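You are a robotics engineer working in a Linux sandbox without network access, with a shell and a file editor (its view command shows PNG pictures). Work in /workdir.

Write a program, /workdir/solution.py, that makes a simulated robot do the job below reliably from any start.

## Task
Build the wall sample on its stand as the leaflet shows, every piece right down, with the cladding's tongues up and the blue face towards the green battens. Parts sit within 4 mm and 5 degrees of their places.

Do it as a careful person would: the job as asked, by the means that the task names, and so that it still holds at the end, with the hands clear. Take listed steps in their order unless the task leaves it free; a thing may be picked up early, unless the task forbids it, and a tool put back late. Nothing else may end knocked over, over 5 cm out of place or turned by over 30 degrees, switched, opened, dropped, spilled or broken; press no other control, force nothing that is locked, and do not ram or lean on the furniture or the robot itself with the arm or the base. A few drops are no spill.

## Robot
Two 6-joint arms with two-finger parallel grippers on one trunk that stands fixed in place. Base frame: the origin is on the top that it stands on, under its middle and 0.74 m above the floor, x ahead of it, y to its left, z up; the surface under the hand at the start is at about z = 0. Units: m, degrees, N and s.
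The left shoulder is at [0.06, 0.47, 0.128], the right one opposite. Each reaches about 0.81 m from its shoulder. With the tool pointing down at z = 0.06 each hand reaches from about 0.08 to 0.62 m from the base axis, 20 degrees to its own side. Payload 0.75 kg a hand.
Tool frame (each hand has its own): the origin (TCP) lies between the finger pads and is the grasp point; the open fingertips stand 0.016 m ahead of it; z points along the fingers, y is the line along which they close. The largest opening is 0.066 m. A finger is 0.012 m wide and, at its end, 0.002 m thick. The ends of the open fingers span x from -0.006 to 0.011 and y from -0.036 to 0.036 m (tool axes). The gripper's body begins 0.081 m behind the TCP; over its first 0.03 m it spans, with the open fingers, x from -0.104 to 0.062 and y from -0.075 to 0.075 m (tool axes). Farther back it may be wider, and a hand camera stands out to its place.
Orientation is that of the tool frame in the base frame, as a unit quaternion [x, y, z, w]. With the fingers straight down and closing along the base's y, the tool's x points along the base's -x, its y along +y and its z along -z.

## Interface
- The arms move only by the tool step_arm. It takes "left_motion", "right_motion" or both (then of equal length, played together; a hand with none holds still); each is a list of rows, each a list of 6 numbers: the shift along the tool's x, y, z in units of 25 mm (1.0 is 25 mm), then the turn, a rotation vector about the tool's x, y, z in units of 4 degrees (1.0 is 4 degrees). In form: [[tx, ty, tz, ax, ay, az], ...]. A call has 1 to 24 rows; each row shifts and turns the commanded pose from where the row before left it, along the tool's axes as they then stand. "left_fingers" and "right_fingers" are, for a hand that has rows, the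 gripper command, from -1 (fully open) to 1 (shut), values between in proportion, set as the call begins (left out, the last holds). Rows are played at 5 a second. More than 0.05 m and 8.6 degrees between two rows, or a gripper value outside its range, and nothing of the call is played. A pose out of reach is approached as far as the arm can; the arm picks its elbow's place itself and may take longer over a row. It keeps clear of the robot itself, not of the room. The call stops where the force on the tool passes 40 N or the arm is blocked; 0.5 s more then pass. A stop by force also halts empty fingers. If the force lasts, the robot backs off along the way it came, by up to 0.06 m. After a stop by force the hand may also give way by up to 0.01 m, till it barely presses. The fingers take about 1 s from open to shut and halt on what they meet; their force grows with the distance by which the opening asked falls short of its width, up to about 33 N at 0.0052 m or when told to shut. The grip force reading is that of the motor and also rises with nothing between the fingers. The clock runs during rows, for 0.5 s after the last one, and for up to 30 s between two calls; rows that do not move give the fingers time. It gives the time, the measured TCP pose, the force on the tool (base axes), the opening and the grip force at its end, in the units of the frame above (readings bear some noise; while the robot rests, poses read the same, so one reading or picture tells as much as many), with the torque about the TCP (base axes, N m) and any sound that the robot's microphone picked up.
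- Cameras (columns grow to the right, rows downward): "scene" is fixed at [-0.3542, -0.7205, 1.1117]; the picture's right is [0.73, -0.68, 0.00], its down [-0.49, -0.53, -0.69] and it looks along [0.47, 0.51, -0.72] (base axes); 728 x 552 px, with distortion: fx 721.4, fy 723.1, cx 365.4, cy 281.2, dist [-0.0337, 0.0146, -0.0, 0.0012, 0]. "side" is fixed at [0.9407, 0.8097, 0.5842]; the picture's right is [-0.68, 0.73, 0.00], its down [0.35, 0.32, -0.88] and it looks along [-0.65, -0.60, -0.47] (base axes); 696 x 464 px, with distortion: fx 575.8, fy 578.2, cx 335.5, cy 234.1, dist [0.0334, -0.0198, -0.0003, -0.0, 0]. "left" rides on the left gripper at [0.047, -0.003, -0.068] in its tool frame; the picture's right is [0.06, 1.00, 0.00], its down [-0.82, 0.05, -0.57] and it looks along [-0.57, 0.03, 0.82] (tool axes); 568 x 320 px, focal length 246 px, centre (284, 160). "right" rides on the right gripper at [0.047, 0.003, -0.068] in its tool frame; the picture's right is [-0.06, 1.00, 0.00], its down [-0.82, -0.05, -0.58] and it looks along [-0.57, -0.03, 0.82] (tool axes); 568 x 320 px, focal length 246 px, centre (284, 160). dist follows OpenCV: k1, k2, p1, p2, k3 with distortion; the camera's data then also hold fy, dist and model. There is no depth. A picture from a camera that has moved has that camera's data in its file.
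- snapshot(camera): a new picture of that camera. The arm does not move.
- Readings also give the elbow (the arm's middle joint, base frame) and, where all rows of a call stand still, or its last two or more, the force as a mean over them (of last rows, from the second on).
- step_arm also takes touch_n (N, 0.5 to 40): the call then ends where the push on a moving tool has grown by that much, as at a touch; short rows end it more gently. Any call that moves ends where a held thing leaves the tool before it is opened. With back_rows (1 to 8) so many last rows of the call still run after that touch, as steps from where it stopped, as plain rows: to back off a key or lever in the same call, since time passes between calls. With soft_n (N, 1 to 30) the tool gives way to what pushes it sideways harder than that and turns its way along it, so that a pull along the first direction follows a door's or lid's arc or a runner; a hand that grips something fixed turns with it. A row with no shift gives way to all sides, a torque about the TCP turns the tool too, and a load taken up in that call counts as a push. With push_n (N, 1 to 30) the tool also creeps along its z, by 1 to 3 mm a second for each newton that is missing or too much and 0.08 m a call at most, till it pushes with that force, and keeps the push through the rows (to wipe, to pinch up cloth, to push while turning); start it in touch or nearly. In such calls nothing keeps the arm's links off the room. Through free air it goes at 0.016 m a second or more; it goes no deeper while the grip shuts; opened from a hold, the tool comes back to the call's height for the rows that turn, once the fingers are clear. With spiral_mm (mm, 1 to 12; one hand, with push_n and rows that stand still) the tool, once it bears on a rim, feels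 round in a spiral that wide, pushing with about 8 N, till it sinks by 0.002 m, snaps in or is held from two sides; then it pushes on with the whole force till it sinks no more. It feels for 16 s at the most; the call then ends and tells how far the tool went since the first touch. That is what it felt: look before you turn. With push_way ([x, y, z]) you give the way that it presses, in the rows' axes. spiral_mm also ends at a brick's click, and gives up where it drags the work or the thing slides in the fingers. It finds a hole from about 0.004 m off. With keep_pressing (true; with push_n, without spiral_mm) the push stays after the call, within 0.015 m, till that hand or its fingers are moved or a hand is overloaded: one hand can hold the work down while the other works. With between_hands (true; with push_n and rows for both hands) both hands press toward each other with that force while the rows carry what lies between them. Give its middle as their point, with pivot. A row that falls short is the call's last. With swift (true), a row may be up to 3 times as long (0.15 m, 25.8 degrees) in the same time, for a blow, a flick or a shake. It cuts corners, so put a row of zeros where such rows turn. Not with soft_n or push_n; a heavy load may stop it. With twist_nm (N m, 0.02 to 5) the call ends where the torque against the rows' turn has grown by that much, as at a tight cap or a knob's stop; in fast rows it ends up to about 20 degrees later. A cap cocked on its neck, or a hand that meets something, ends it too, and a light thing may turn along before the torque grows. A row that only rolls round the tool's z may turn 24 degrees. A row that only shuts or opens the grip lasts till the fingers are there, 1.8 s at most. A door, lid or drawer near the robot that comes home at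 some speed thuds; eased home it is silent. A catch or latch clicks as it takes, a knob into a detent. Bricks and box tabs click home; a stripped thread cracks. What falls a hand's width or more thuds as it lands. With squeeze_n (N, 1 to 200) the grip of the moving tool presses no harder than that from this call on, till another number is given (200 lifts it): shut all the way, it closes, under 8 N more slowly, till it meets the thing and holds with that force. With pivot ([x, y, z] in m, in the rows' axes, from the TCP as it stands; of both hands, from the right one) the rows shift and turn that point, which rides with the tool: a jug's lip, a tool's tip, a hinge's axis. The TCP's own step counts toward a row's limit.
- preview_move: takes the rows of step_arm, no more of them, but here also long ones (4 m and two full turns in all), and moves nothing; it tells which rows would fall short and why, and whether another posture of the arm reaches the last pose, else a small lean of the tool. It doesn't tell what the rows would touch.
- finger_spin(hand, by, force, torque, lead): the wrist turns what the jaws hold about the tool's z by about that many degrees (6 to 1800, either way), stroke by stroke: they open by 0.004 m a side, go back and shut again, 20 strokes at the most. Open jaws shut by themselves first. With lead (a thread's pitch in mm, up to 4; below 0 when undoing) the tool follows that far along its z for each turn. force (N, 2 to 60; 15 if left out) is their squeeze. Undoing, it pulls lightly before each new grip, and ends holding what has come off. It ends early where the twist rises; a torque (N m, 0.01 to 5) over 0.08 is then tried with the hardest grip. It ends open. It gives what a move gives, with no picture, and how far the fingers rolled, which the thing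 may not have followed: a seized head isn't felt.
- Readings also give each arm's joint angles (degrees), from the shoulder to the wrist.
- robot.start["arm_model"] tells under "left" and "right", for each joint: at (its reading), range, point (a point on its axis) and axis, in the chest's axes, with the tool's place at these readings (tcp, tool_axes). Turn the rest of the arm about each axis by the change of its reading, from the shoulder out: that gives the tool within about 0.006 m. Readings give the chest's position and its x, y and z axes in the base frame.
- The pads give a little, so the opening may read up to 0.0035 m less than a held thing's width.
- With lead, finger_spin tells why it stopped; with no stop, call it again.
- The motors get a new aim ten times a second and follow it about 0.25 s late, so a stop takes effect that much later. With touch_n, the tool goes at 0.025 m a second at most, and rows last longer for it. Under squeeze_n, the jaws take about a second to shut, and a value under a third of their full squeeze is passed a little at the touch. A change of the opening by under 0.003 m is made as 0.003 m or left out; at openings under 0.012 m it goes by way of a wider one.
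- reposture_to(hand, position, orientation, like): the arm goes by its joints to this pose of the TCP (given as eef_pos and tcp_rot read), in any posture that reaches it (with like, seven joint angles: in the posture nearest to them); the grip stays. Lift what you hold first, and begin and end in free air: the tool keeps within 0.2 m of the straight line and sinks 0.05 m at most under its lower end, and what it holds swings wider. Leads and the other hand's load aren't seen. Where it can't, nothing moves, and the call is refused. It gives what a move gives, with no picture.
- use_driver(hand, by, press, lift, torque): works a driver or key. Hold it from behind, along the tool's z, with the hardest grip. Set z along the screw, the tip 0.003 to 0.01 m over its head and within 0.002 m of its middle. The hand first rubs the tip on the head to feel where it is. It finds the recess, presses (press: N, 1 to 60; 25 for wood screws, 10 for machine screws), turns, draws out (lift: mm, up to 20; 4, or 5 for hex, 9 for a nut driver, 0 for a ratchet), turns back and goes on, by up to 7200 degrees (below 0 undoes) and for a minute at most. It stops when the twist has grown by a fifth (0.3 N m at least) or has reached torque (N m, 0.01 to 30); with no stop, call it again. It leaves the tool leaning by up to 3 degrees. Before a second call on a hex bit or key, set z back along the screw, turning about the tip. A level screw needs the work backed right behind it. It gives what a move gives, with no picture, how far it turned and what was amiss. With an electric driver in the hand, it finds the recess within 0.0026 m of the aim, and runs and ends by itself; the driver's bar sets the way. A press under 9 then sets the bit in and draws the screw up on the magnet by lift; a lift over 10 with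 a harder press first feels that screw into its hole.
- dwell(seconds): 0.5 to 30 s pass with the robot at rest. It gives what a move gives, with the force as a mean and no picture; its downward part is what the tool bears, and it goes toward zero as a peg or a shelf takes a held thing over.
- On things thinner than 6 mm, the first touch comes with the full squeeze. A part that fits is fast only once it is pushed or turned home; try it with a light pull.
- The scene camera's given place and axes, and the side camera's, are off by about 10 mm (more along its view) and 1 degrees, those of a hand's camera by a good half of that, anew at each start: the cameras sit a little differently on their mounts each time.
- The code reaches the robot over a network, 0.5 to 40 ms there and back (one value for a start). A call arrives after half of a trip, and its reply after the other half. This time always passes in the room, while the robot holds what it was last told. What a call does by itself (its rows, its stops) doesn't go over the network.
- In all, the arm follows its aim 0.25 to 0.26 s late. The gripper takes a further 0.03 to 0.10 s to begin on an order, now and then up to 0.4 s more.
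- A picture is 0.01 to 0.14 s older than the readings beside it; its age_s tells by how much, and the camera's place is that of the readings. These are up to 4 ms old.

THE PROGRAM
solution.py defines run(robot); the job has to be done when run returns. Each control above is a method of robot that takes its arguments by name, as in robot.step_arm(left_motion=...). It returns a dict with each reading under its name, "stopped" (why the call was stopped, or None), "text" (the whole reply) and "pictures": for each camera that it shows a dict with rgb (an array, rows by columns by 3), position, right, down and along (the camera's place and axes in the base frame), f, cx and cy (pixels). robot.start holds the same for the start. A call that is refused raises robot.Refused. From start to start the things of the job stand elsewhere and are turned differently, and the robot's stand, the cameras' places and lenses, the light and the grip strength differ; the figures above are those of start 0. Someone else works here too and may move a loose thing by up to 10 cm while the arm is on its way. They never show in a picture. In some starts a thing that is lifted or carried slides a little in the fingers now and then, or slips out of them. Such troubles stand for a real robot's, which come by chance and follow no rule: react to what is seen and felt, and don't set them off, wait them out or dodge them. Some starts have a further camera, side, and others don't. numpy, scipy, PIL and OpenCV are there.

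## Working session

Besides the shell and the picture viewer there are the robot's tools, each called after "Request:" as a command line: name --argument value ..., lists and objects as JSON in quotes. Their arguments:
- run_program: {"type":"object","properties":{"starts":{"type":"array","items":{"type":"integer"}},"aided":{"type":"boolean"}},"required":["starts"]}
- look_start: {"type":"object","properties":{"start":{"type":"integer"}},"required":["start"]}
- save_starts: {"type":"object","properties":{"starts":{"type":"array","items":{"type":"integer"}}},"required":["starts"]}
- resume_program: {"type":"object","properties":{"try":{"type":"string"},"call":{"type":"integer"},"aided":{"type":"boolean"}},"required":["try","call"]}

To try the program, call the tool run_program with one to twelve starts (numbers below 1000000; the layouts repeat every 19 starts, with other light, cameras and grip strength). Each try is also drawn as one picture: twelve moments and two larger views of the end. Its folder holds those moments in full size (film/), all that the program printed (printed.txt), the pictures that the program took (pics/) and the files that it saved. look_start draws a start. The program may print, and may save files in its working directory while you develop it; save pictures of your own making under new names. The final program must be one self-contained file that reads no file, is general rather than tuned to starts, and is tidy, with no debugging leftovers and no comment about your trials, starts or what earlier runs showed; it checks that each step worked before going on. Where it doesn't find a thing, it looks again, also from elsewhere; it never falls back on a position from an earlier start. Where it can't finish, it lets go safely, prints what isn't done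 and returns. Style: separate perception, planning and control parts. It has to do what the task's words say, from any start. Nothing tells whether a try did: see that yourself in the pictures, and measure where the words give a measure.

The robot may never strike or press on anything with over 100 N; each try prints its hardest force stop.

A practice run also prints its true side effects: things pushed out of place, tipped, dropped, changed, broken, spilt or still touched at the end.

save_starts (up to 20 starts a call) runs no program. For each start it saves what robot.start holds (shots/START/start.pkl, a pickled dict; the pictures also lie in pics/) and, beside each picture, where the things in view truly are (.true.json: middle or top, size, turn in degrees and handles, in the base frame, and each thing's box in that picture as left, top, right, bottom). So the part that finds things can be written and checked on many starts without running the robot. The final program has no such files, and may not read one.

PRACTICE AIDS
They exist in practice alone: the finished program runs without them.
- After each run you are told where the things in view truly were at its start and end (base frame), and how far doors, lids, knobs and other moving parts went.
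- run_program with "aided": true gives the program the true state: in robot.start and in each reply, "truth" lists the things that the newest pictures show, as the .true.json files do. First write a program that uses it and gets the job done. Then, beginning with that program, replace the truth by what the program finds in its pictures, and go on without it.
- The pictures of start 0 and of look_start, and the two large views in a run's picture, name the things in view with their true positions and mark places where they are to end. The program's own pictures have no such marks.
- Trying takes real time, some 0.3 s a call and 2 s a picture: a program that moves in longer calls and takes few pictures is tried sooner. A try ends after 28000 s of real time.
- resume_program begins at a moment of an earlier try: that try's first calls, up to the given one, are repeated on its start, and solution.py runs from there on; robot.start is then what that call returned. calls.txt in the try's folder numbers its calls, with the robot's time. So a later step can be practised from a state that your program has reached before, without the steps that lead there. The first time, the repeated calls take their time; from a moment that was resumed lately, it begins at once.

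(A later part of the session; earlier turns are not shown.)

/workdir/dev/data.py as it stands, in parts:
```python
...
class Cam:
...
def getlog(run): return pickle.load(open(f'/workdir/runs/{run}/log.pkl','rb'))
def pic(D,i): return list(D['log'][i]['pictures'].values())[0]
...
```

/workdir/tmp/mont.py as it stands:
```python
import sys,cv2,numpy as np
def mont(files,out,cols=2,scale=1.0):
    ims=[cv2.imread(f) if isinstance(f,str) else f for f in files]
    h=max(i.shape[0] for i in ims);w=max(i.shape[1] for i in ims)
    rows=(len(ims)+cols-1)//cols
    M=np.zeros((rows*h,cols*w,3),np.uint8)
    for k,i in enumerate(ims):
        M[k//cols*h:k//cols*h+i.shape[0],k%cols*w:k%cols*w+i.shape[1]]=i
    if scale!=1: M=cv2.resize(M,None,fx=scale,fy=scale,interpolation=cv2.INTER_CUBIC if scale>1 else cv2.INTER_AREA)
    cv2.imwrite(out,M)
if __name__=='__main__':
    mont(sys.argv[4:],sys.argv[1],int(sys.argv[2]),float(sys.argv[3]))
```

View /workdir/tmp/a.png

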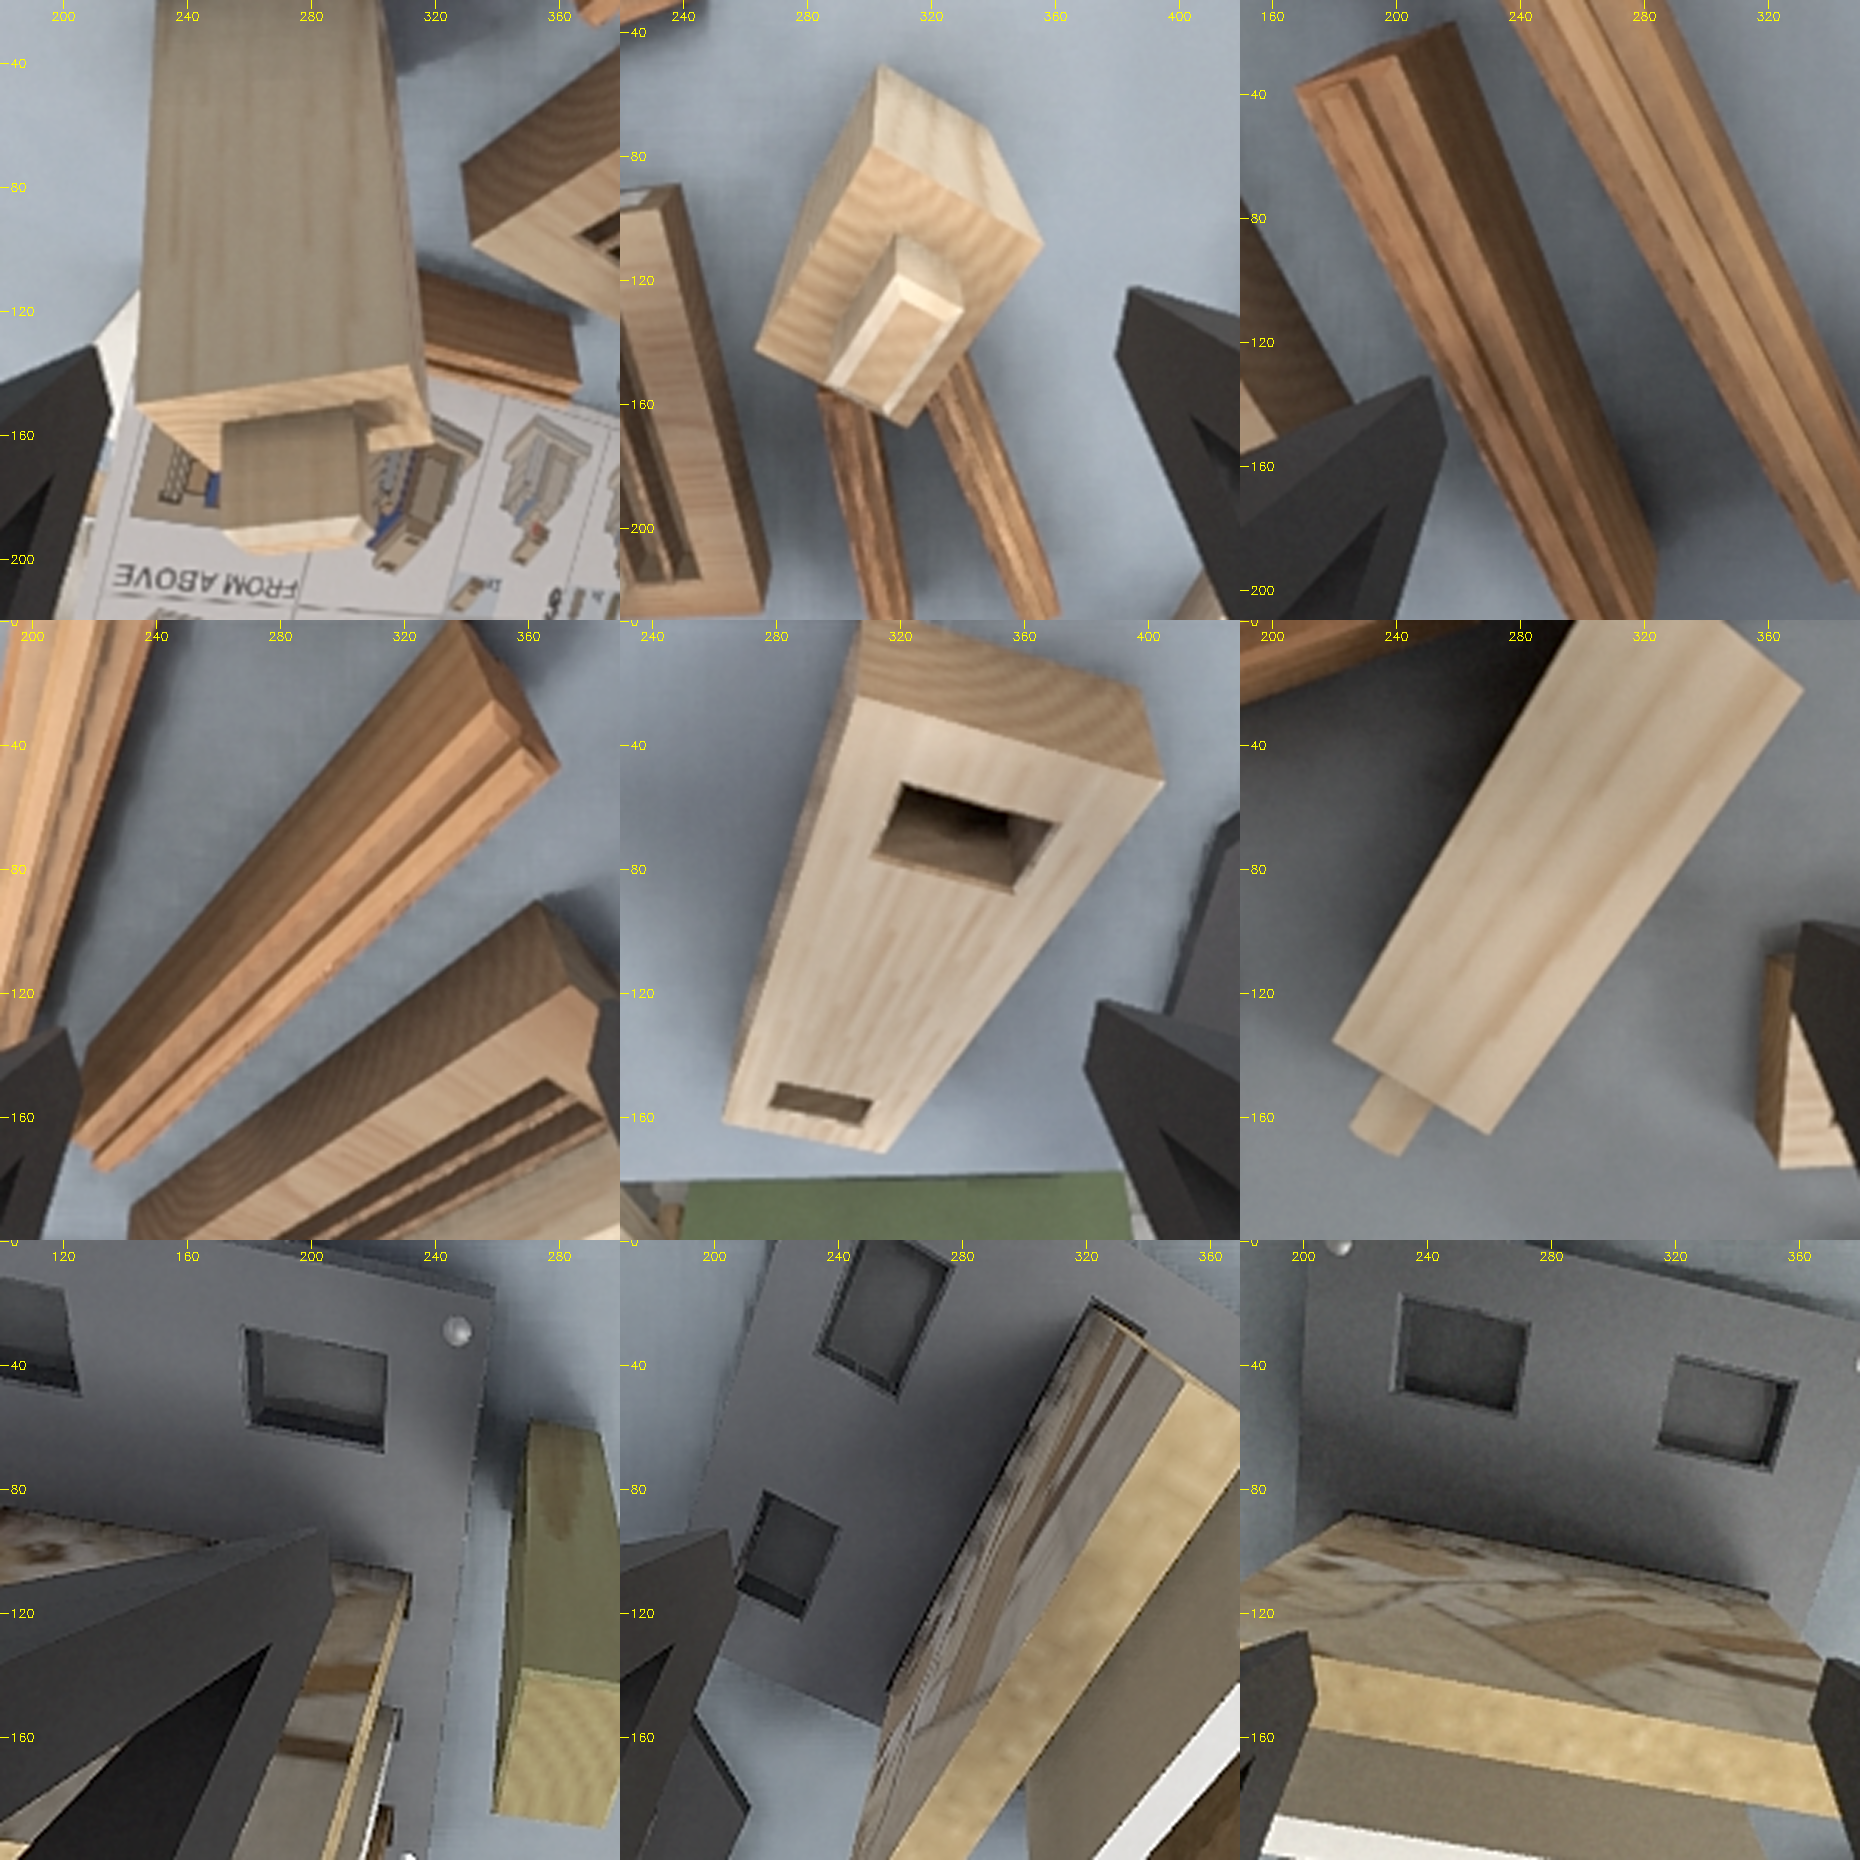

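```bash
cd /workdir; cat > dev/vis0.py <<'E'
"""offline edge fitting with parametric shapes"""
from data import *
from scipy.ndimage import maximum_filter1d, gaussian_filter1d
DIM=dict(zb=33,zs=64,xs0=-52,xs1=6,ys=76,xp0=-89.8,xp1=-73.1,xo0=-72,xo1=-54.5,xf0=7.4,xf1=33,yl=77.5,xb0=34,xb1=60.6,yb0=25,yb1=64.3,
 xc0=62.4,xc1=88,yc0=67,yc1=79.4,zc=158,xt0=-37.5,xt1=-8,yt0=45.6,yt1=61.6,zt=78,bx=115,by=100,
 sx=29,sy=22.5,sz=124,tx=15,ty=8,tz=145,ix=29,iy=30.5,iz=119,ax=12.5,ay=19,az=158,px=29,py=76,pz=30,hx=17,hy0=43.5,hy1=63.5,
 cx=9.5,cy=76,cz=40,gx=3,gy=73,gz=46,fx=11,fz=172,fb=0,ox=7.5,oz=156,wx=6.25,wz=120,ly=76,
 rz=26,rx0=-100,rx1=100,ry0=-25,ry1=215)
def rect(x0,x1,y0,y1,z): 
    c=[(x0,y0,z),(x1,y0,z),(x1,y1,z),(x0,y1,z)];return [(c[i],c[(i+1)%4]) for i in range(4)]
def boxe(x0,x1,y0,y1,z0,z1):
    return rect(x0,x1,y0,y1,z0)+rect(x0,x1,y0,y1,z1)+[((x,y,z0),(x,y,z1)) for x in(x0,x1) for y in(y0,y1)]
def shape(kind,D):
    globals().update(D);E=[]
    if kind=='sample stand':
        B=[(-bx,bx,-by,by,0,zb),(xs0,xs1,-ys,ys,zb,zs),(xt0,xt1,yt0,yt1,zs,zt),(xt0,xt1,-yt1,-yt0,zs,zt)]
        E=sum([boxe(*b) for b in B],[])
        E+=rect(xp0,xp1,-yl,yl,zb)+rect(xo0,xo1,-yl,yl,zb)+rect(xf0,xf1,-yl,yl,zb)+rect(xb0,xb1,yb0,yb1,zb)+rect(xb0,xb1,-yb1,-yb0,zb)
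        for s in(1,-1):
            E+=[((x,s*y,zb),(x,s*y,zc)) for x in(xc0,xc1) for y in(yc0,yc1)]+[((xc0,s*yc1,zc),(xc1,s*yc1,zc))]+[((x,s*yc0,zc),(x,s*yc1,zc)) for x in(xc0,xc1)]
            o=lambda a,b:(a,b) if s>0 else (-b,-a)
            B+=[(xc0,xc1,*o(yc1-2,yc1),zb,zc),(xc0,xc0+2,*o(yc0,yc1),zb,zc),(xc1-2,xc1,*o(yc0,yc1),zb,zc)]
        B+=[(xt0+2,xt1-2,yt0+2,yt1-2,zs,zt+3),(xt0+2,xt1-2,-yt1+2,-yt0-2,zs,zt+3)]
        return np.array(B)/1e3,np.array(E)/1e3
    if kind=='tenoned stud': B=[(-sx,sx,-sy,sy,0,sz),(-tx,tx,-ty,ty,sz,tz)]
    if kind=='insulation block': B=[(-ix,ix,-iy,iy,0,iz)]
    if kind=='treated batten': B=[(-ax,ax,-ay,ay,0,az)]
    if kind=='top plate': B=[(-px,px,-py,py,0,pz)];E=rect(-hx,hx,hy0,hy1,pz)+rect(-hx,hx,-hy1,-hy0,pz)
    if kind=='cladding board': B=[(-cx,cx,-cy,cy,0,cz),(-gx,gx,-gy,gy,cz,gz)]
    if kind=='fibre board piece': B=[(-fx,fx,-ly,ly,0,fz)];E=rect(fb,fb,-ly,ly,fz)[1:2]+[((fb,y,0),(fb,y,fz)) for y in(-ly,ly)]
    if kind=='strand board piece': B=[(-ox,ox,-ly,ly,0,oz)]
    if kind=='plasterboard piece': B=[(-wx,wx,-ly,ly,0,wz)]
    if kind=='rack': B=[(rx0,rx1,ry0,ry1,0,rz)]
    E=sum([boxe(*b) for b in B],[])+E
    if kind=='tenoned stud': B+=[(-tx+2,tx-2,-ty+2,ty-2,sz,148)]
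    return np.array(B)/1e3,np.array(E)/1e3
del rz
def RZ(a): return Rot.from_rotvec([0,0,a]).as_matrix()
def project(c,X):
    x=X[:,:2]/X[:,2:];r2=(x*x).sum(1,keepdims=True);k1,k2,p1,p2,k3=c.dist
    xy=x[:,:1]*x[:,1:]
    x=x*(1+r2*(k1+r2*(k2+r2*k3)))+2*xy*[p1,p2]+(r2+2*x*x)*[p2,p1]
    return x*c.f+c.c-0.5
def blocked(eye,P,boxes):
    out=np.zeros(len(P),bool)
    for R,t,b in boxes:
        o=(P-t)@R;d=(eye-t)@R-o;d[np.abs(d)<1e-9]=1e-9
        t0=(b[0::2]+3e-4-o)/d;t1=(b[1::2]-3e-4-o)/d
        lo=np.minimum(t0,t1).max(1);hi=np.maximum(t0,t1).min(1)
        out|=(hi>np.maximum(lo,0))&(lo<1)
    return out
def samples(c,bodies,mask,spacing=9):
    """bodies: list of (boxes,edges,R,t)"""
    boxes=[(R,t,b) for B,E,R,t in bodies for b in B]
    O=[]
    for k,(B,E,R,t) in enumerate(bodies):
        W=E@R.T+t;X=(W-c.p)@c.R
        for e in range(len(E)):
            if X[e,:,2].max()<0.03: continue
            dist=np.linalg.norm(X[e].mean(0));L=np.linalg.norm(np.cross(X[e,1]-X[e,0],X[e].mean(0)))/dist
            n=int(min(40,round(L/max(dist*0.85,.05)*c.f[0]/spacing)))
            for s in (np.arange(n)+.5)/max(n,1): O.append((k,e,s,0.35/n,*(W[e,0]+s*(W[e,1]-W[e,0])),*(W[e,1]-W[e,0])))
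    O=np.array(O);P=O[:,4:7];T=O[:,7:10]*O[:,3:4]
    X=(P-c.p)@c.R;ok=(X[:,2]>0.03)&(np.abs(X[:,:2]/X[:,2:]).max(1)<1.3);O,P,T,X=O[ok],P[ok],T[ok],X[ok]
    uv=project(c,X);h=project(c,X+T@c.R)-uv;H,W=mask.shape
    ok=(uv>3).all(1)&(uv[:,0]<W-4)&(uv[:,1]<H-4);O,P,T,X,uv,h=O[ok],P[ok],T[ok],X[ok],uv[ok],h[ok]
    ok=~mask[uv[:,1].astype(int),uv[:,0].astype(int)]&~blocked(c.p,P+T,boxes)&~blocked(c.p,P-T,boxes)
    O,P,X,uv,h=O[ok],P[ok],X[ok],uv[ok],h[ok]
    L=np.linalg.norm(h,axis=1);t=h/L[:,None];n=np.c_[-t[:,1],t[:,0]]
    d=uv[None]-uv[:,None];dn=np.abs((d*n[:,None]).sum(2));dt=np.abs((d*t[:,None]).sum(2))
    same=(O[:,0,None]==O[:,0])&(O[:,1,None]==O[:,1])
    gap=np.where((dt<spacing*.75)&(np.abs(t@t.T)>.9)&~same,dn,99).min(1) if len(O) else np.zeros(0)
    # gradient of normal offset w.r.t. world point
    g=np.c_[n*c.f/X[:,2:],-(n*c.f*X[:,:2]).sum(1)/X[:,2]**2]@c.R.T
    return dict(k=O[:,0].astype(int),e=O[:,1].astype(int),s=O[:,2],P=P,uv=uv,h=h,n=n,g=g,gap=gap)
def profiles(img,S,R):
    d=np.arange(-R-1,R+2);a=np.linspace(-1,1,5)
    m=(S['uv'][:,None,None]+d[None,:,None,None]*S['n'][:,None,None]+a[None,None,:,None]*S['h'][:,None,None]).astype(np.float32)
    N=len(m);v=cv2.remap(img,m.reshape(N,-1,2),None,cv2.INTER_LINEAR,borderMode=cv2.BORDER_REPLICATE).reshape(N,len(d),5,3).mean(2)
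    df=v[:,2:]-v[:,:-2];g=np.linalg.norm(df,axis=2)
    rel=g/((v[:,2:]+v[:,:-2]).mean(2)/2+0.15)
    pk=np.zeros_like(g,bool);pk[:,1:-1]=(g[:,1:-1]>g[:,:-2])&(g[:,1:-1]>=g[:,2:])
    off=np.zeros_like(g);off[:,1:-1]=0.5*(g[:,2:]-g[:,:-2])/np.maximum(2*g[:,1:-1]-g[:,2:]-g[:,:-2],1e-6)
    conf=pk*rel**2/(rel**2+0.2**2)
    return d[1:-1]+np.clip(off,-.5,.5),conf,np.sign(df.sum(2))
def search(J,pos,conf,rng,n=20000,keep=12):
    """J whitened by the prior"""
    R=(pos.shape[1]-1)//2;N=len(J);idx=np.arange(N)*pos.shape[1]
    def field(w):
        k=np.exp(-0.5*(np.arange(-R,R+1)[:,None]-np.arange(-R,R+1))**2/w**2)
        return (conf[:,:,None]*k[None]).max(1).astype(np.float32)
    def score(Z,F):
        D=np.clip(np.rint(Z@J.T).astype(np.int32)+R,0,2*R)
        return F.ravel()[D+idx].sum(1)-0.5*(Z*Z).sum(1)
    Z=rng.normal(size=(n,J.shape[1]));F=field(2.5)
    Z=Z[np.argsort(-score(Z,F))[:60]]
    best=[]
    for w in (3,2,1.5,1.2,1):
        r=pos[None]-(Z@J.T)[:,:,None];W=conf*np.exp(-0.5*r*r/w**2);j=W.argmax(2)[...,None]
        ww=np.take_along_axis(W,j,2)[...,0];y=np.take_along_axis(np.broadcast_to(pos,r.shape),j,2)[...,0]
        A=np.einsum('zn,ni,nj->zij',ww/w**2,J,J)+np.eye(J.shape[1])
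        Z=np.linalg.solve(A,((ww*y/w**2)@J)[...,None])[...,0]
    sc=ww.sum(1)-0.5*(Z*Z).sum(1)
    return Z[sc.argmax()],sc.max()
def assoc(pos,conf,w=1.2):
    W=conf*np.exp(-0.5*pos**2/w**2);j=W.argmax(1);i=np.arange(len(j))
    return pos[i,j],W[i,j],j
def camJ(c,S): return np.c_[-S['g'],-np.cross(S['P']-c.p,S['g'])]
def move(c,d): c.p=c.p+d[:3];c.R=Rot.from_rotvec(d[3:]).as_matrix()@c.R
def fingermask(rgb):
    g=cv2.blur(rgb,(3,3)).astype(float);d=((g.max(2)<85)&(g.max(2)-g.min(2)<16)).astype(np.uint8);d[:70]=0
    d=cv2.morphologyEx(d,cv2.MORPH_OPEN,np.ones((7,7),np.uint8))
    n,l=cv2.connectedComponents(d);keep=np.unique(np.r_[l[-1],l[130:,0],l[130:,-1]]);m=np.isin(l,keep[keep>0])
    return cv2.dilate(m.astype(np.uint8),np.ones((9,9),np.uint8))>0
def truth_bodies(T):
    out=[]
    for t in T:
        if t['name']=='leaflet': continue
        R=RZ(np.radians(t['yaw']));c=np.array(t['centre'])
        if t['tilt']>0: continue
        out.append([t['name'],R,np.array([c[0],c[1],t['foot_top_z'][0]])])
        if t['name'].startswith('fibre'): out.append(['rack',np.eye(3),np.array([c[0],c[1],0])])
    return out
def draw(c,S,y=None,w=None,k=2):
    o=cv2.resize((255*(c.rgb[...,::-1]/255.)**.75).astype(np.uint8),None,fx=k,fy=k,interpolation=cv2.INTER_CUBIC)
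    for i,(u,h) in enumerate(zip(S['uv'],S['h'])):
        col=(0,255,0) if w is None or w[i]>0.25 else (0,0,255)
        if S['gap'][i]<2.5: col=(255,128,0)
        cv2.line(o,tuple((((u-h*.6)+.5)*k*16-8).astype(int)),tuple((((u+h*.6)+.5)*k*16-8).astype(int)),col,1,cv2.LINE_AA,4)
    return o
E
cat > tmp/fit1.py <<'E'
import sys;sys.path[:0]=['dev','tmp']
from vis0 import *
from mont import mont
rng=np.random.default_rng(0)
SH_={k:shape(k,DIM) for k in ['sample stand','tenoned stud','insulation block','treated batten','top plate','cladding board','fibre board piece','strand board piece','plasterboard piece','rack']}
def fitcam(c,TB,sig):
    bodies=[(*SH_[n],R,t) for n,R,t in TB]
    img=cv2.GaussianBlur(c.rgb.astype(np.float32)/255,(0,0),0.5);m=fingermask(c.rgb) if c.rgb.shape[0]==320 else np.zeros(c.rgb.shape[:2],bool)
    for sc,R in ((1,32),(.25,8),(.1,4)):
        S=samples(c,bodies,m)
        if len(S['k'])<25: return None
        pos,conf,_=profiles(img,S,R)
        z,s=search(camJ(c,S)*sig*sc,pos,conf,rng,20000 if sc==1 else 500);move(c,z*sig*sc)
    S=samples(c,bodies,m)
    if len(S['k'])<25: return None
    y,w,_=assoc(*profiles(img,S,4)[:2]);return S,y,w
if __name__=='__main__':
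  ims=[]
  for run in ('005_start8','005_start13'):
    D=getlog(run);TB=truth_bodies(D['truth']);out={}
    for i in range(len(D['log'])):
        c=Cam(pic(D,i));c0=Cam(pic(D,i))
        r=fitcam(c,TB,np.r_[[.006]*3,[.035]*3])
        if r is None: continue
        S,y,w=r;out[i]=(c.p,c.R,w.mean(),len(w))
        print(i,len(w),w.mean().round(2),((c.p-c0.p)*1e3).round(0),np.degrees(Rot.from_matrix(c.R@c0.R.T).as_rotvec()).round(1),end=' | ')
        if run=='005_start8' and i in(4,13,17,19,36,39,48,26,54): ims.append(draw(c,S,y,w,1.15))
    pickle.dump(out,open(f'tmp/cams_{run}.pkl','wb'))
  mont(ims,'tmp/a.png',3)
E
time python3 tmp/fit1.py | tr -s ' '
```

```text
0 750 0.53 [ -1. -10. 12.] [-1. 0.2 0.6] | 1 606 0.63 [-2. -2. 7.] [-0.3 -0. 0.1] | 2 115 0.54 [ 0. -4. 2.] [ 3.4 -3.6 0.8] | 3 87 0.52 [-0. 2. 2.] [ 2.5 -3.5 -0.1] | 4 483 0.68 [ 2. -5. 2.] [ 0.6 -4. 0.9] | 5 513 0.68 [ 2. -5. 4.] [ 0.1 -3.9 0.7] | 6 408 0.71 [ 1. -4. 7.] [-0.8 -4. 1.2] | 7 491 0.69 [ 2. -5. 7.] [-1.2 -3.9 -0.4] | 8 153 0.69 [ 2. 5. -3.] [ 3. -1.8 0.1] | 9 152 0.72 [ 2. 3. -1.] [ 3.5 -1.8 0.1] | 10 112 0.65 [ 1. 4. -2.] [ 3.4 -1.7 -0. ] | 11 501 0.72 [-2. -6. 5.] [ 0.1 -3.7 0.9] | 12 500 0.76 [-1. -9. 7.] [ 1.6 -3.6 0.5] | 13 323 0.72 [-2. -9. 7.] [ 1.6 -3.9 0.1] | 14 258 0.77 [-2. -7. 8.] [ 2.2 -3.2 0.3] | 15 491 0.78 [ 1. -5. 7.] [ 2.1 -2.7 0.3] | 16 336 0.82 [-2. -2. 7.] [ 3. -1.6 -0.1] | 17 378 0.63 [-2. -6. 8.] [ 3.8 -0.8 0.3] | 19 599 0.72 [-8. -3. 7.] [ 1. -3.2 1.7] | 20 511 0.7 [-6. -5. 8.] [ 0.3 -3.4 1.2] | 21 493 0.66 [-8. -2. 9.] [-0.7 -3.7 0.5] | 22 518 0.7 [-9. -2. 10.] [-0.5 -3.5 0.8] | 23 533 0.7 [-10. -3. 10.] [-0.6 -3.5 0.9] | 24 512 0.7 [-13. -1. 10.] [-1.1 -3.4 1.4] | 25 484 0.69 [-6. -3. 7.] [ 2.3 -2.7 1.5] | 26 277 0.74 [-4. -1. 9.] [ 3.5 -1.9 0.5] | 32 139 0.64 [-5. -7.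 1.] [ 1.8 -1.6 0.2] | 33 337 0.66 [ 2. 2. -0.] [ 2.8 -0.1 0.1] | 34 599 0.59 [4. 1. 0.] [ 2.9 -0.9 -0.1] | 35 372 0.62 [ 3. -4. 2.] [ 1.7 -2.8 -0.1] | 36 584 0.59 [2. 5. 2.] [ 3.1 -0.9 0.3] | 37 466 0.61 [0. 9. 2.] [ 3.3 -0.4 -0.4] | 38 447 0.61 [2. 9. 2.] [ 2.3 -0.6 -0.7] | 39 162 0.58 [2. 7. 0.] [ 3.8 -1.8 -1.5] | 40 373 0.59 [3. 3. 3.] [ 2.3 -2.4 -0.2] | 41 498 0.62 [4. 3. 2.] [2. 0.4 0. ] | 42 542 0.62 [-1. 0. -0.] [ 2.5 0.5 -0.1] | 43 459 0.63 [-1. -0. -2.] [3. 0.1 0.1] | 44 480 0.66 [-4. 0. 1.] [2.3 0.9 0. ] | 45 483 0.65 [-7. 0. 2.] [2.3 1.1 0.1] | 46 472 0.65 [-6. -1. 2.] [2.4 1.2 0.1] | 47 323 0.59 [-9. 0. 3.] [2.1 1.4 0.5] | 48 465 0.64 [-8. 0. 2.] [ 1.8 1.1 -0.3] | 49 380 0.57 [-5. -2. -0.] [ 2.3 0.1 -0.4] | 50 247 0.57 [-1. -3. -5.] [ 3.8 2.2 -0. ] | 51 154 0.63 [-15. 3. 3.] [2.4 2.1 0.6] | 52 379 0.6 [-3. 5. 8.] [ 3.2 -0.3 -1.1] | 53 481 0.62 [-6. 3. 12.] [ 3.1 -0.5 -1. ] | 54 449 0.6 [-9. 5. 9.] [ 3. -0.9 0. ] | 55 485 0.62 [-7. 6. 9.] [ 3. -0. 0.] | 56 571 0.6 [-6. 7. 10.] [ 3. -0.4 0.2] | 57 453 0.58 [-7. 7. 16.] [ 3.3 -0.8 0.3] | 58 408 0.63 [-4. 9. -6.] [0.9 1.7 0.6] | 59 317 0.72 [-8. 8. 9.] [3.1 1.5 1. ] | 60 342 0.71 [-8. 9. 8.] [3. 1.4 0.9] | 61 406 0.7 [-8. 8. 8.] [3.1 1.4 1. ] | 62 327 0.71 [-7. 11. 11.] [2.8 1.7 0.9] | 63 450 0.69 [-9. 10. 8.] [3. 1.4 1. ] | 0 741 0.61 [-5. 10. 1.] [ 0.1 0.4 -0.8] | 1 736 0.49 [-5. -7. -5.] [-0.1 0.2 -0. ] | 2 165 0.65 [-2. 7. -3.] [0.3 1.9 1.6] | 3 219 0.7 [-2. 7. 3.] [1.5 0.2 2.3] | 4 303 0.73 [-1. 8. 3.] [ 1.4 -0.3 2.3] | 5 362 0.77 [-2. 7. 2.] [1.7 0.7 2.2] | 6 484 0.72 [-2. 7. 1.] [1.9 1. 2.1] | 7 592 0.71 [-5. 5. 1.] [2. 0.4 2.3] | 8 446 0.69 [-5. 2. -1.] [1.7 1. 2.5] | 9 435 0.72 [-4. 1. -1.] [1.4 1.1 2.6] | 10 236 0.69 [ 5. -6. 2.] [0.2 2.4 1.6] | 11 264 0.7 [ 6. -5. 1.] [0.2 2.2 1.8] | 12 116 0.63 [ 6.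 -4. -0.] [0.1 1.2 2.1] | 13 426 0.7 [ 4. -4. 1.] [0.4 1.8 1.2] | 14 367 0.75 [ 3. -4. 1.] [0.5 1.6 1.6] | 15 352 0.7 [ 4. -5. 1.] [0.6 1.7 1.3] | 16 258 0.64 [-1. 5. -2.] [0.1 1. 1.9] | 17 142 0.65 [ 9. 3. -1.] [-0.4 0.8 2.2] | 18 150 0.62 [ 4. 7. -6.] [-1.4 0.6 1.6] | 19 161 0.62 [ 3. 7. -5.] [-1.7 0.6 1.7] | 20 299 0.7 [8. 0. 1.] [-0.2 1.5 1.6] | 21 366 0.71 [ 9. 0. -0.] [-0.3 1.2 1.8] | 22 280 0.71 [ 8. -0. -0.] [-0.2 1. 1.8] | 23 388 0.74 [7. 1. 1.] [-0.4 1. 1.8] | 24 377 0.73 [ 8. 3. -0.] [-0.4 0.5 2.1] | 25 454 0.72 [7. 5. 1.] [-0.3 0.1 2.2] | 31 143 0.66 [ 9. -1. -4.] [-1. 0.5 0.5] | 32 129 0.61 [ 4. 1. -6.] [-2.2 0.6 0.5] | 33 247 0.61 [ 6. -8. -4.] [-1.2 1. 0.1] | 34 391 0.61 [ 5. -7. -7.] [-0.8 0.7 0.4] | 35 394 0.64 [ 8. -6. -5.] [-0.7 -0. -0.1] | 36 45 0.53 [-0. 3. -6.] [-1.1 -0.9 0.4] | 37 63 0.59 [ 1. 3. -7.] [-1.2 -0.8 0.3] | 38 60 0.62 [ 1. 4. -4.] [-1.3 -0.8 0.3] | 39 63 0.59 [ 1. 4. -5.] [-1.3 -0.8 0.3] | 44 28 0.6 [ 2. 4. -1.] [-0.5 -1.1 0.4] | 45 34 0.76 [ 1. 2. -0.] [ 0.2 -0.5 0.4] | 56 65 0.57 [-4. 8. -6.] [-0.5 -0.7 1.3] | 57 27 0.5 [-2. 1. -1.] [ 0.6 -0.8 0.7] | 59 27 0.51 [-2. 0. -0.] [ 0.8 -1.2 0.3] | 60 41 0.59 [-3. 7. 2.] [ 0. -1.1 0.2] | 62 65 0.61 [-2. 8. 2.] [ 0.1 -1.6 0.6] | 
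real	1m17.872s
user	1m24.374s
sys	0m28.102s
```

View /workdir/tmp/a.png

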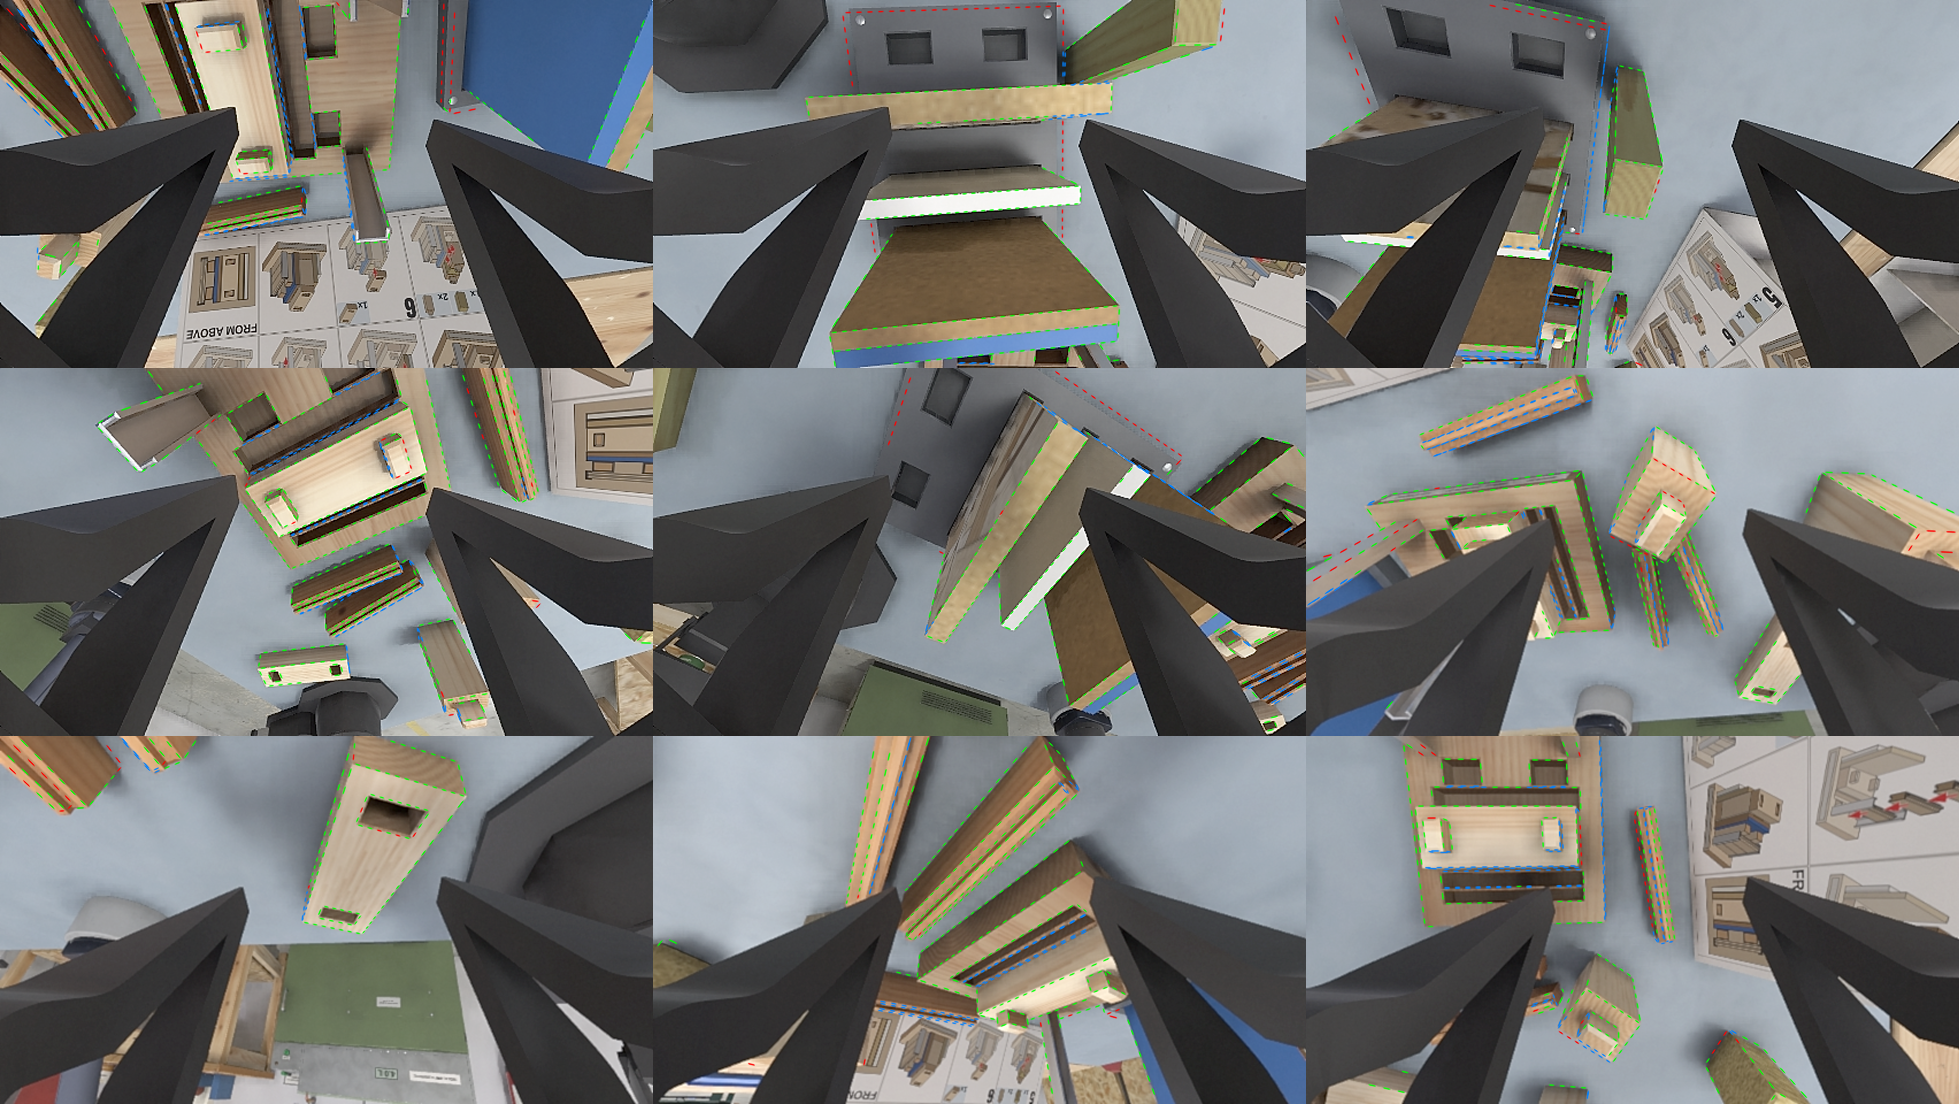

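```bash
cd /workdir; cat > tmp/ba.py <<'E'
import sys;sys.path[:0]=['dev','tmp']
from vis0 import *
from mont import mont
DIM.update(rx0=-95,rx1=95,ry0=-32,ry1=220,rz=24,sz=122)
names=[k for k in DIM];KINDS=['sample stand','tenoned stud','insulation block','treated batten','top plate','cladding board','fibre board piece','strand board piece','plasterboard piece','rack']
dE={}
for k in KINDS:
    E0=shape(k,DIM)[1];dE[k]=np.stack([shape(k,{**DIM,n:DIM[n]+1})[1]-E0 for n in names],-1)
runs=[]
for run in ('005_start8','005_start13'):
    D=getlog(run);TB=truth_bodies(D['truth']);C=pickle.load(open(f'tmp/cams_{run}.pkl','rb'));cams=[]
    for i,(p,R,w,n) in C.items():
        if n<100: continue
        c=Cam(pic(D,i));c.p,c.R=p,R;c.i=i
        c.img=cv2.GaussianBlur(c.rgb.astype(np.float32)/255,(0,0),0.5);c.m=fingermask(c.rgb) if c.rgb.shape[0]==320 else np.zeros(c.rgb.shape[:2],bool);cams.append(c)
    runs.append((run,TB,cams,np.zeros((len(TB),3))))
nd=len(names)+1;bias=0
D0=dict(DIM)
for it,w in enumerate((2.5,2,1.5,1.2,1,.8,.8,.7)):
    SH_={k:shape(k,DIM) for k in KINDS}
    n=nd+sum(3*len(r[1])+6*len(r[2]) for r in runs);H=np.zeros((n,n));b=np.zeros(n);o=nd;tot=[];stats={}
    for i,k in enumerate(names):
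        pr=1/0.05**2 if k in('bx','by','zc','fz','az','ly','py','cy') else 1/10**2
        H[i,i]+=pr;b[i]+=pr*(D0[k]-DIM[k])
    for run,TB,cams,acc in runs:
        bodies=[(*SH_[nm],R,t) for nm,R,t in TB];no=3*len(TB)
        pr=np.tile(1/np.array([.0003,.0003,.005])**2,len(TB));ii=np.arange(o,o+no);H[ii,ii]+=pr;b[ii]-=pr*acc.ravel()
        for ci,c in enumerate(cams):
            S=samples(c,bodies,c.m);pos,conf,sg=profiles(c.img,S,6);y,ww,j=assoc(pos,conf,w);sg=sg[np.arange(len(j)),j]
            y=y+bias*sg;ww=ww*(S['gap']>3)
            N=len(y);J=np.zeros((N,nd+no+6));J[:,-6:]=camJ(c,S);J[:,nd-1]=-sg
            for k,(nm,R,t) in enumerate(TB):
                m=S['k']==k;g=S['g'][m];s=S['s'][m,None,None];d=dE[nm][S['e'][m]]
                J[m,:nd-1]=np.einsum('ni,nip->np',g@R,d[:,0]*(1-s)+d[:,1]*s)
                J[m,nd+3*k:nd+3*k+3]=np.c_[g[:,:2],np.cross(S['P'][m]-t,g)[:,2]]
                if nm=='sample stand':
                    for e,yy,w_,gg in zip(S['e'][m],y[m],ww[m],np.linalg.norm(g,axis=1)): 
                        if w_>.1: stats.setdefault(e,[]).append(yy)
            idx=np.r_[np.arange(nd),np.arange(o,o+no),o+no+6*ci+np.arange(6)]
            H[np.ix_(idx,idx)]+=J.T@(J*ww[:,None])/.25;b[idx]+=J.T@(ww*y)/.25;tot.append(np.c_[y,ww])
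        o+=no+6*len(cams)
    H[np.diag_indices(n)]+=1e-3
    x=np.linalg.solve(H,b);o=nd;bias+=x[nd-1]
    for i,k in enumerate(names): DIM[k]+=x[i]
    for run,TB,cams,acc in runs:
        for k,B in enumerate(TB):
            d=x[o:o+3];o+=3;acc[k]+=d;B[2]=B[2]+[d[0],d[1],0];B[1]=RZ(d[2])@B[1]
        for c in cams: move(c,x[o:o+6]);o+=6
    t=np.concatenate(tot);print(it,'rms',np.sqrt((t[:,0]**2*t[:,1]).sum()/t[:,1].sum()).round(3),t[:,1].mean().round(3),'bias',round(bias,3))
print({k:round(float(v),1) for k,v in DIM.items()})
E=shape('sample stand',DIM)[1]
print([(int(e),len(v),round(float(np.std(v)),2)) for e,v in sorted(stats.items()) if len(v)>60])
pickle.dump((DIM,[(r[0],r[1],{c.i:(c.p,c.R) for c in r[2]}) for r in runs]),open('tmp/ba.pkl','wb'))
E
time python3 tmp/ba.py
```

```text
0 rms 0.719 0.507 bias 0.123
1 rms 0.44 0.525 bias 0.118
2 rms 0.368 0.517 bias 0.113
3 rms 0.326 0.51 bias 0.112
4 rms 0.297 0.503 bias 0.111
5 rms 0.265 0.491 bias 0.107
6 rms 0.261 0.492 bias 0.107
7 rms 0.244 0.483 bias 0.103
{'zb': 33.5, 'zs': 63.6, 'xs0': -52.9, 'xs1': 4.8, 'ys': 75.7, 'xp0': -90.3, 'xp1': -73.4, 'xo0': -72.5, 'xo1': -57.3, 'xf0': 8.6, 'xf1': 32.3, 'yl': 76.6, 'xb0': 35.1, 'xb1': 60.4, 'yb0': 25.1, 'yb1': 64.2, 'xc0': 61.4, 'xc1': 87.1, 'yc0': 66.3, 'yc1': 79.5, 'zc': 157.7, 'xt0': -39.1, 'xt1': -9.0, 'yt0': 45.5, 'yt1': 61.4, 'zt': 78.8, 'bx': 115.1, 'by': 100.1, 'sx': 29.0, 'sy': 22.5, 'sz': 120.0, 'tx': 15.1, 'ty': 8.1, 'tz': 145.0, 'ix': 29.1, 'iy': 30.2, 'iz': 116.6, 'ax': 12.4, 'ay': 19.1, 'az': 157.9, 'px': 29.1, 'py': 76.0, 'pz': 29.7, 'hx': 15.8, 'hy0': 44.5, 'hy1': 62.0, 'cx': 9.5, 'cy': 76.0, 'cz': 37.8, 'gx': 2.3, 'gy': 75.6, 'gz': 43.2, 'fx': 11.0, 'fz': 172.1, 'fb': -0.1, 'ox': 7.5, 'oz': 157.1, 'wx': 6.4, 'wz': 120.1, 'ly': 76.0, 'rz': 23.9, 'rx0':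 -95.2, 'rx1': 95.1, 'ry0': -29.7, 'ry1': 220.0}
[(0, 62, 0.81), (3, 235, 0.12), (4, 559, 0.18), (5, 469, 0.2), (6, 488, 0.2), (7, 658, 0.13), (13, 99, 0.17), (15, 169, 0.4), (16, 181, 0.18), (17, 531, 0.16), (18, 199, 0.14), (19, 507, 0.19), (28, 113, 0.31), (30, 82, 0.41), (38, 62, 0.17), (40, 77, 0.42), (42, 105, 0.31), (51, 594, 0.3), (53, 240, 0.42), (56, 76, 0.35), (57, 232, 0.37), (59, 138, 0.58), (60, 88, 0.35), (61, 122, 0.42), (62, 80, 0.37), (64, 94, 0.39), (65, 143, 0.54), (66, 91, 0.33), (68, 148, 0.53), (69, 175, 0.18), (70, 137, 0.46), (75, 203, 0.31), (76, 194, 0.26), (77, 155, 0.46), (78, 100, 0.27)]
real	0m56.998s
user	1m43.314s
sys	0m3.079s
```

```bash
cd /workdir; cat > tmp/rect.py <<'E'
import sys;sys.path[:0]=['dev','tmp']
from vis0 import *
from mont import mont
DIMf,runs=pickle.load(open('tmp/ba.pkl','rb'))
ims=[]
for run,TB,C in runs:
    D=getlog(run);_,R,t=[b for b in TB if b[0]=='sample stand'][0]
    for i in ((4,5,19,20,23,53,55,52) if '8' in run else (6,8,9,13,34)):
        c=Cam(pic(D,i));c.p,c.R=C[i]
        xs=np.arange(-100,95,0.11);ys=np.arange(38,51,0.11)
        e=(c.p-t)@R*1000;sg=1 if i in(19,20,23,53,6,8,9) else -1
        X,Y=np.meshgrid(xs,sg*ys);P=np.stack([X,Y,X*0+33.7],-1).reshape(-1,3)/1000@R.T+t
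        uv=project(c,(P-c.p)@c.R).reshape(*X.shape,2).astype(np.float32)
        o=cv2.remap((255*(c.rgb[...,::-1]/255.)**.6).astype(np.uint8),uv,None,cv2.INTER_CUBIC)
        for x in range(-100,95,5):
            u=int((x+100)/.11);cv2.line(o,(u,0),(u,6),(0,255,255))
            if x%10==0: cv2.putText(o,str(x),(u-10,18),0,0.4,(0,255,255))
        cv2.putText(o,f'{i} eye {e.round(0)}',(560,90),0,0.6,(255,0,0),2);ims.append(o)
mont(ims,'tmp/a.png',1)
E
python3 tmp/rect.py
```

```text
(no output)
```

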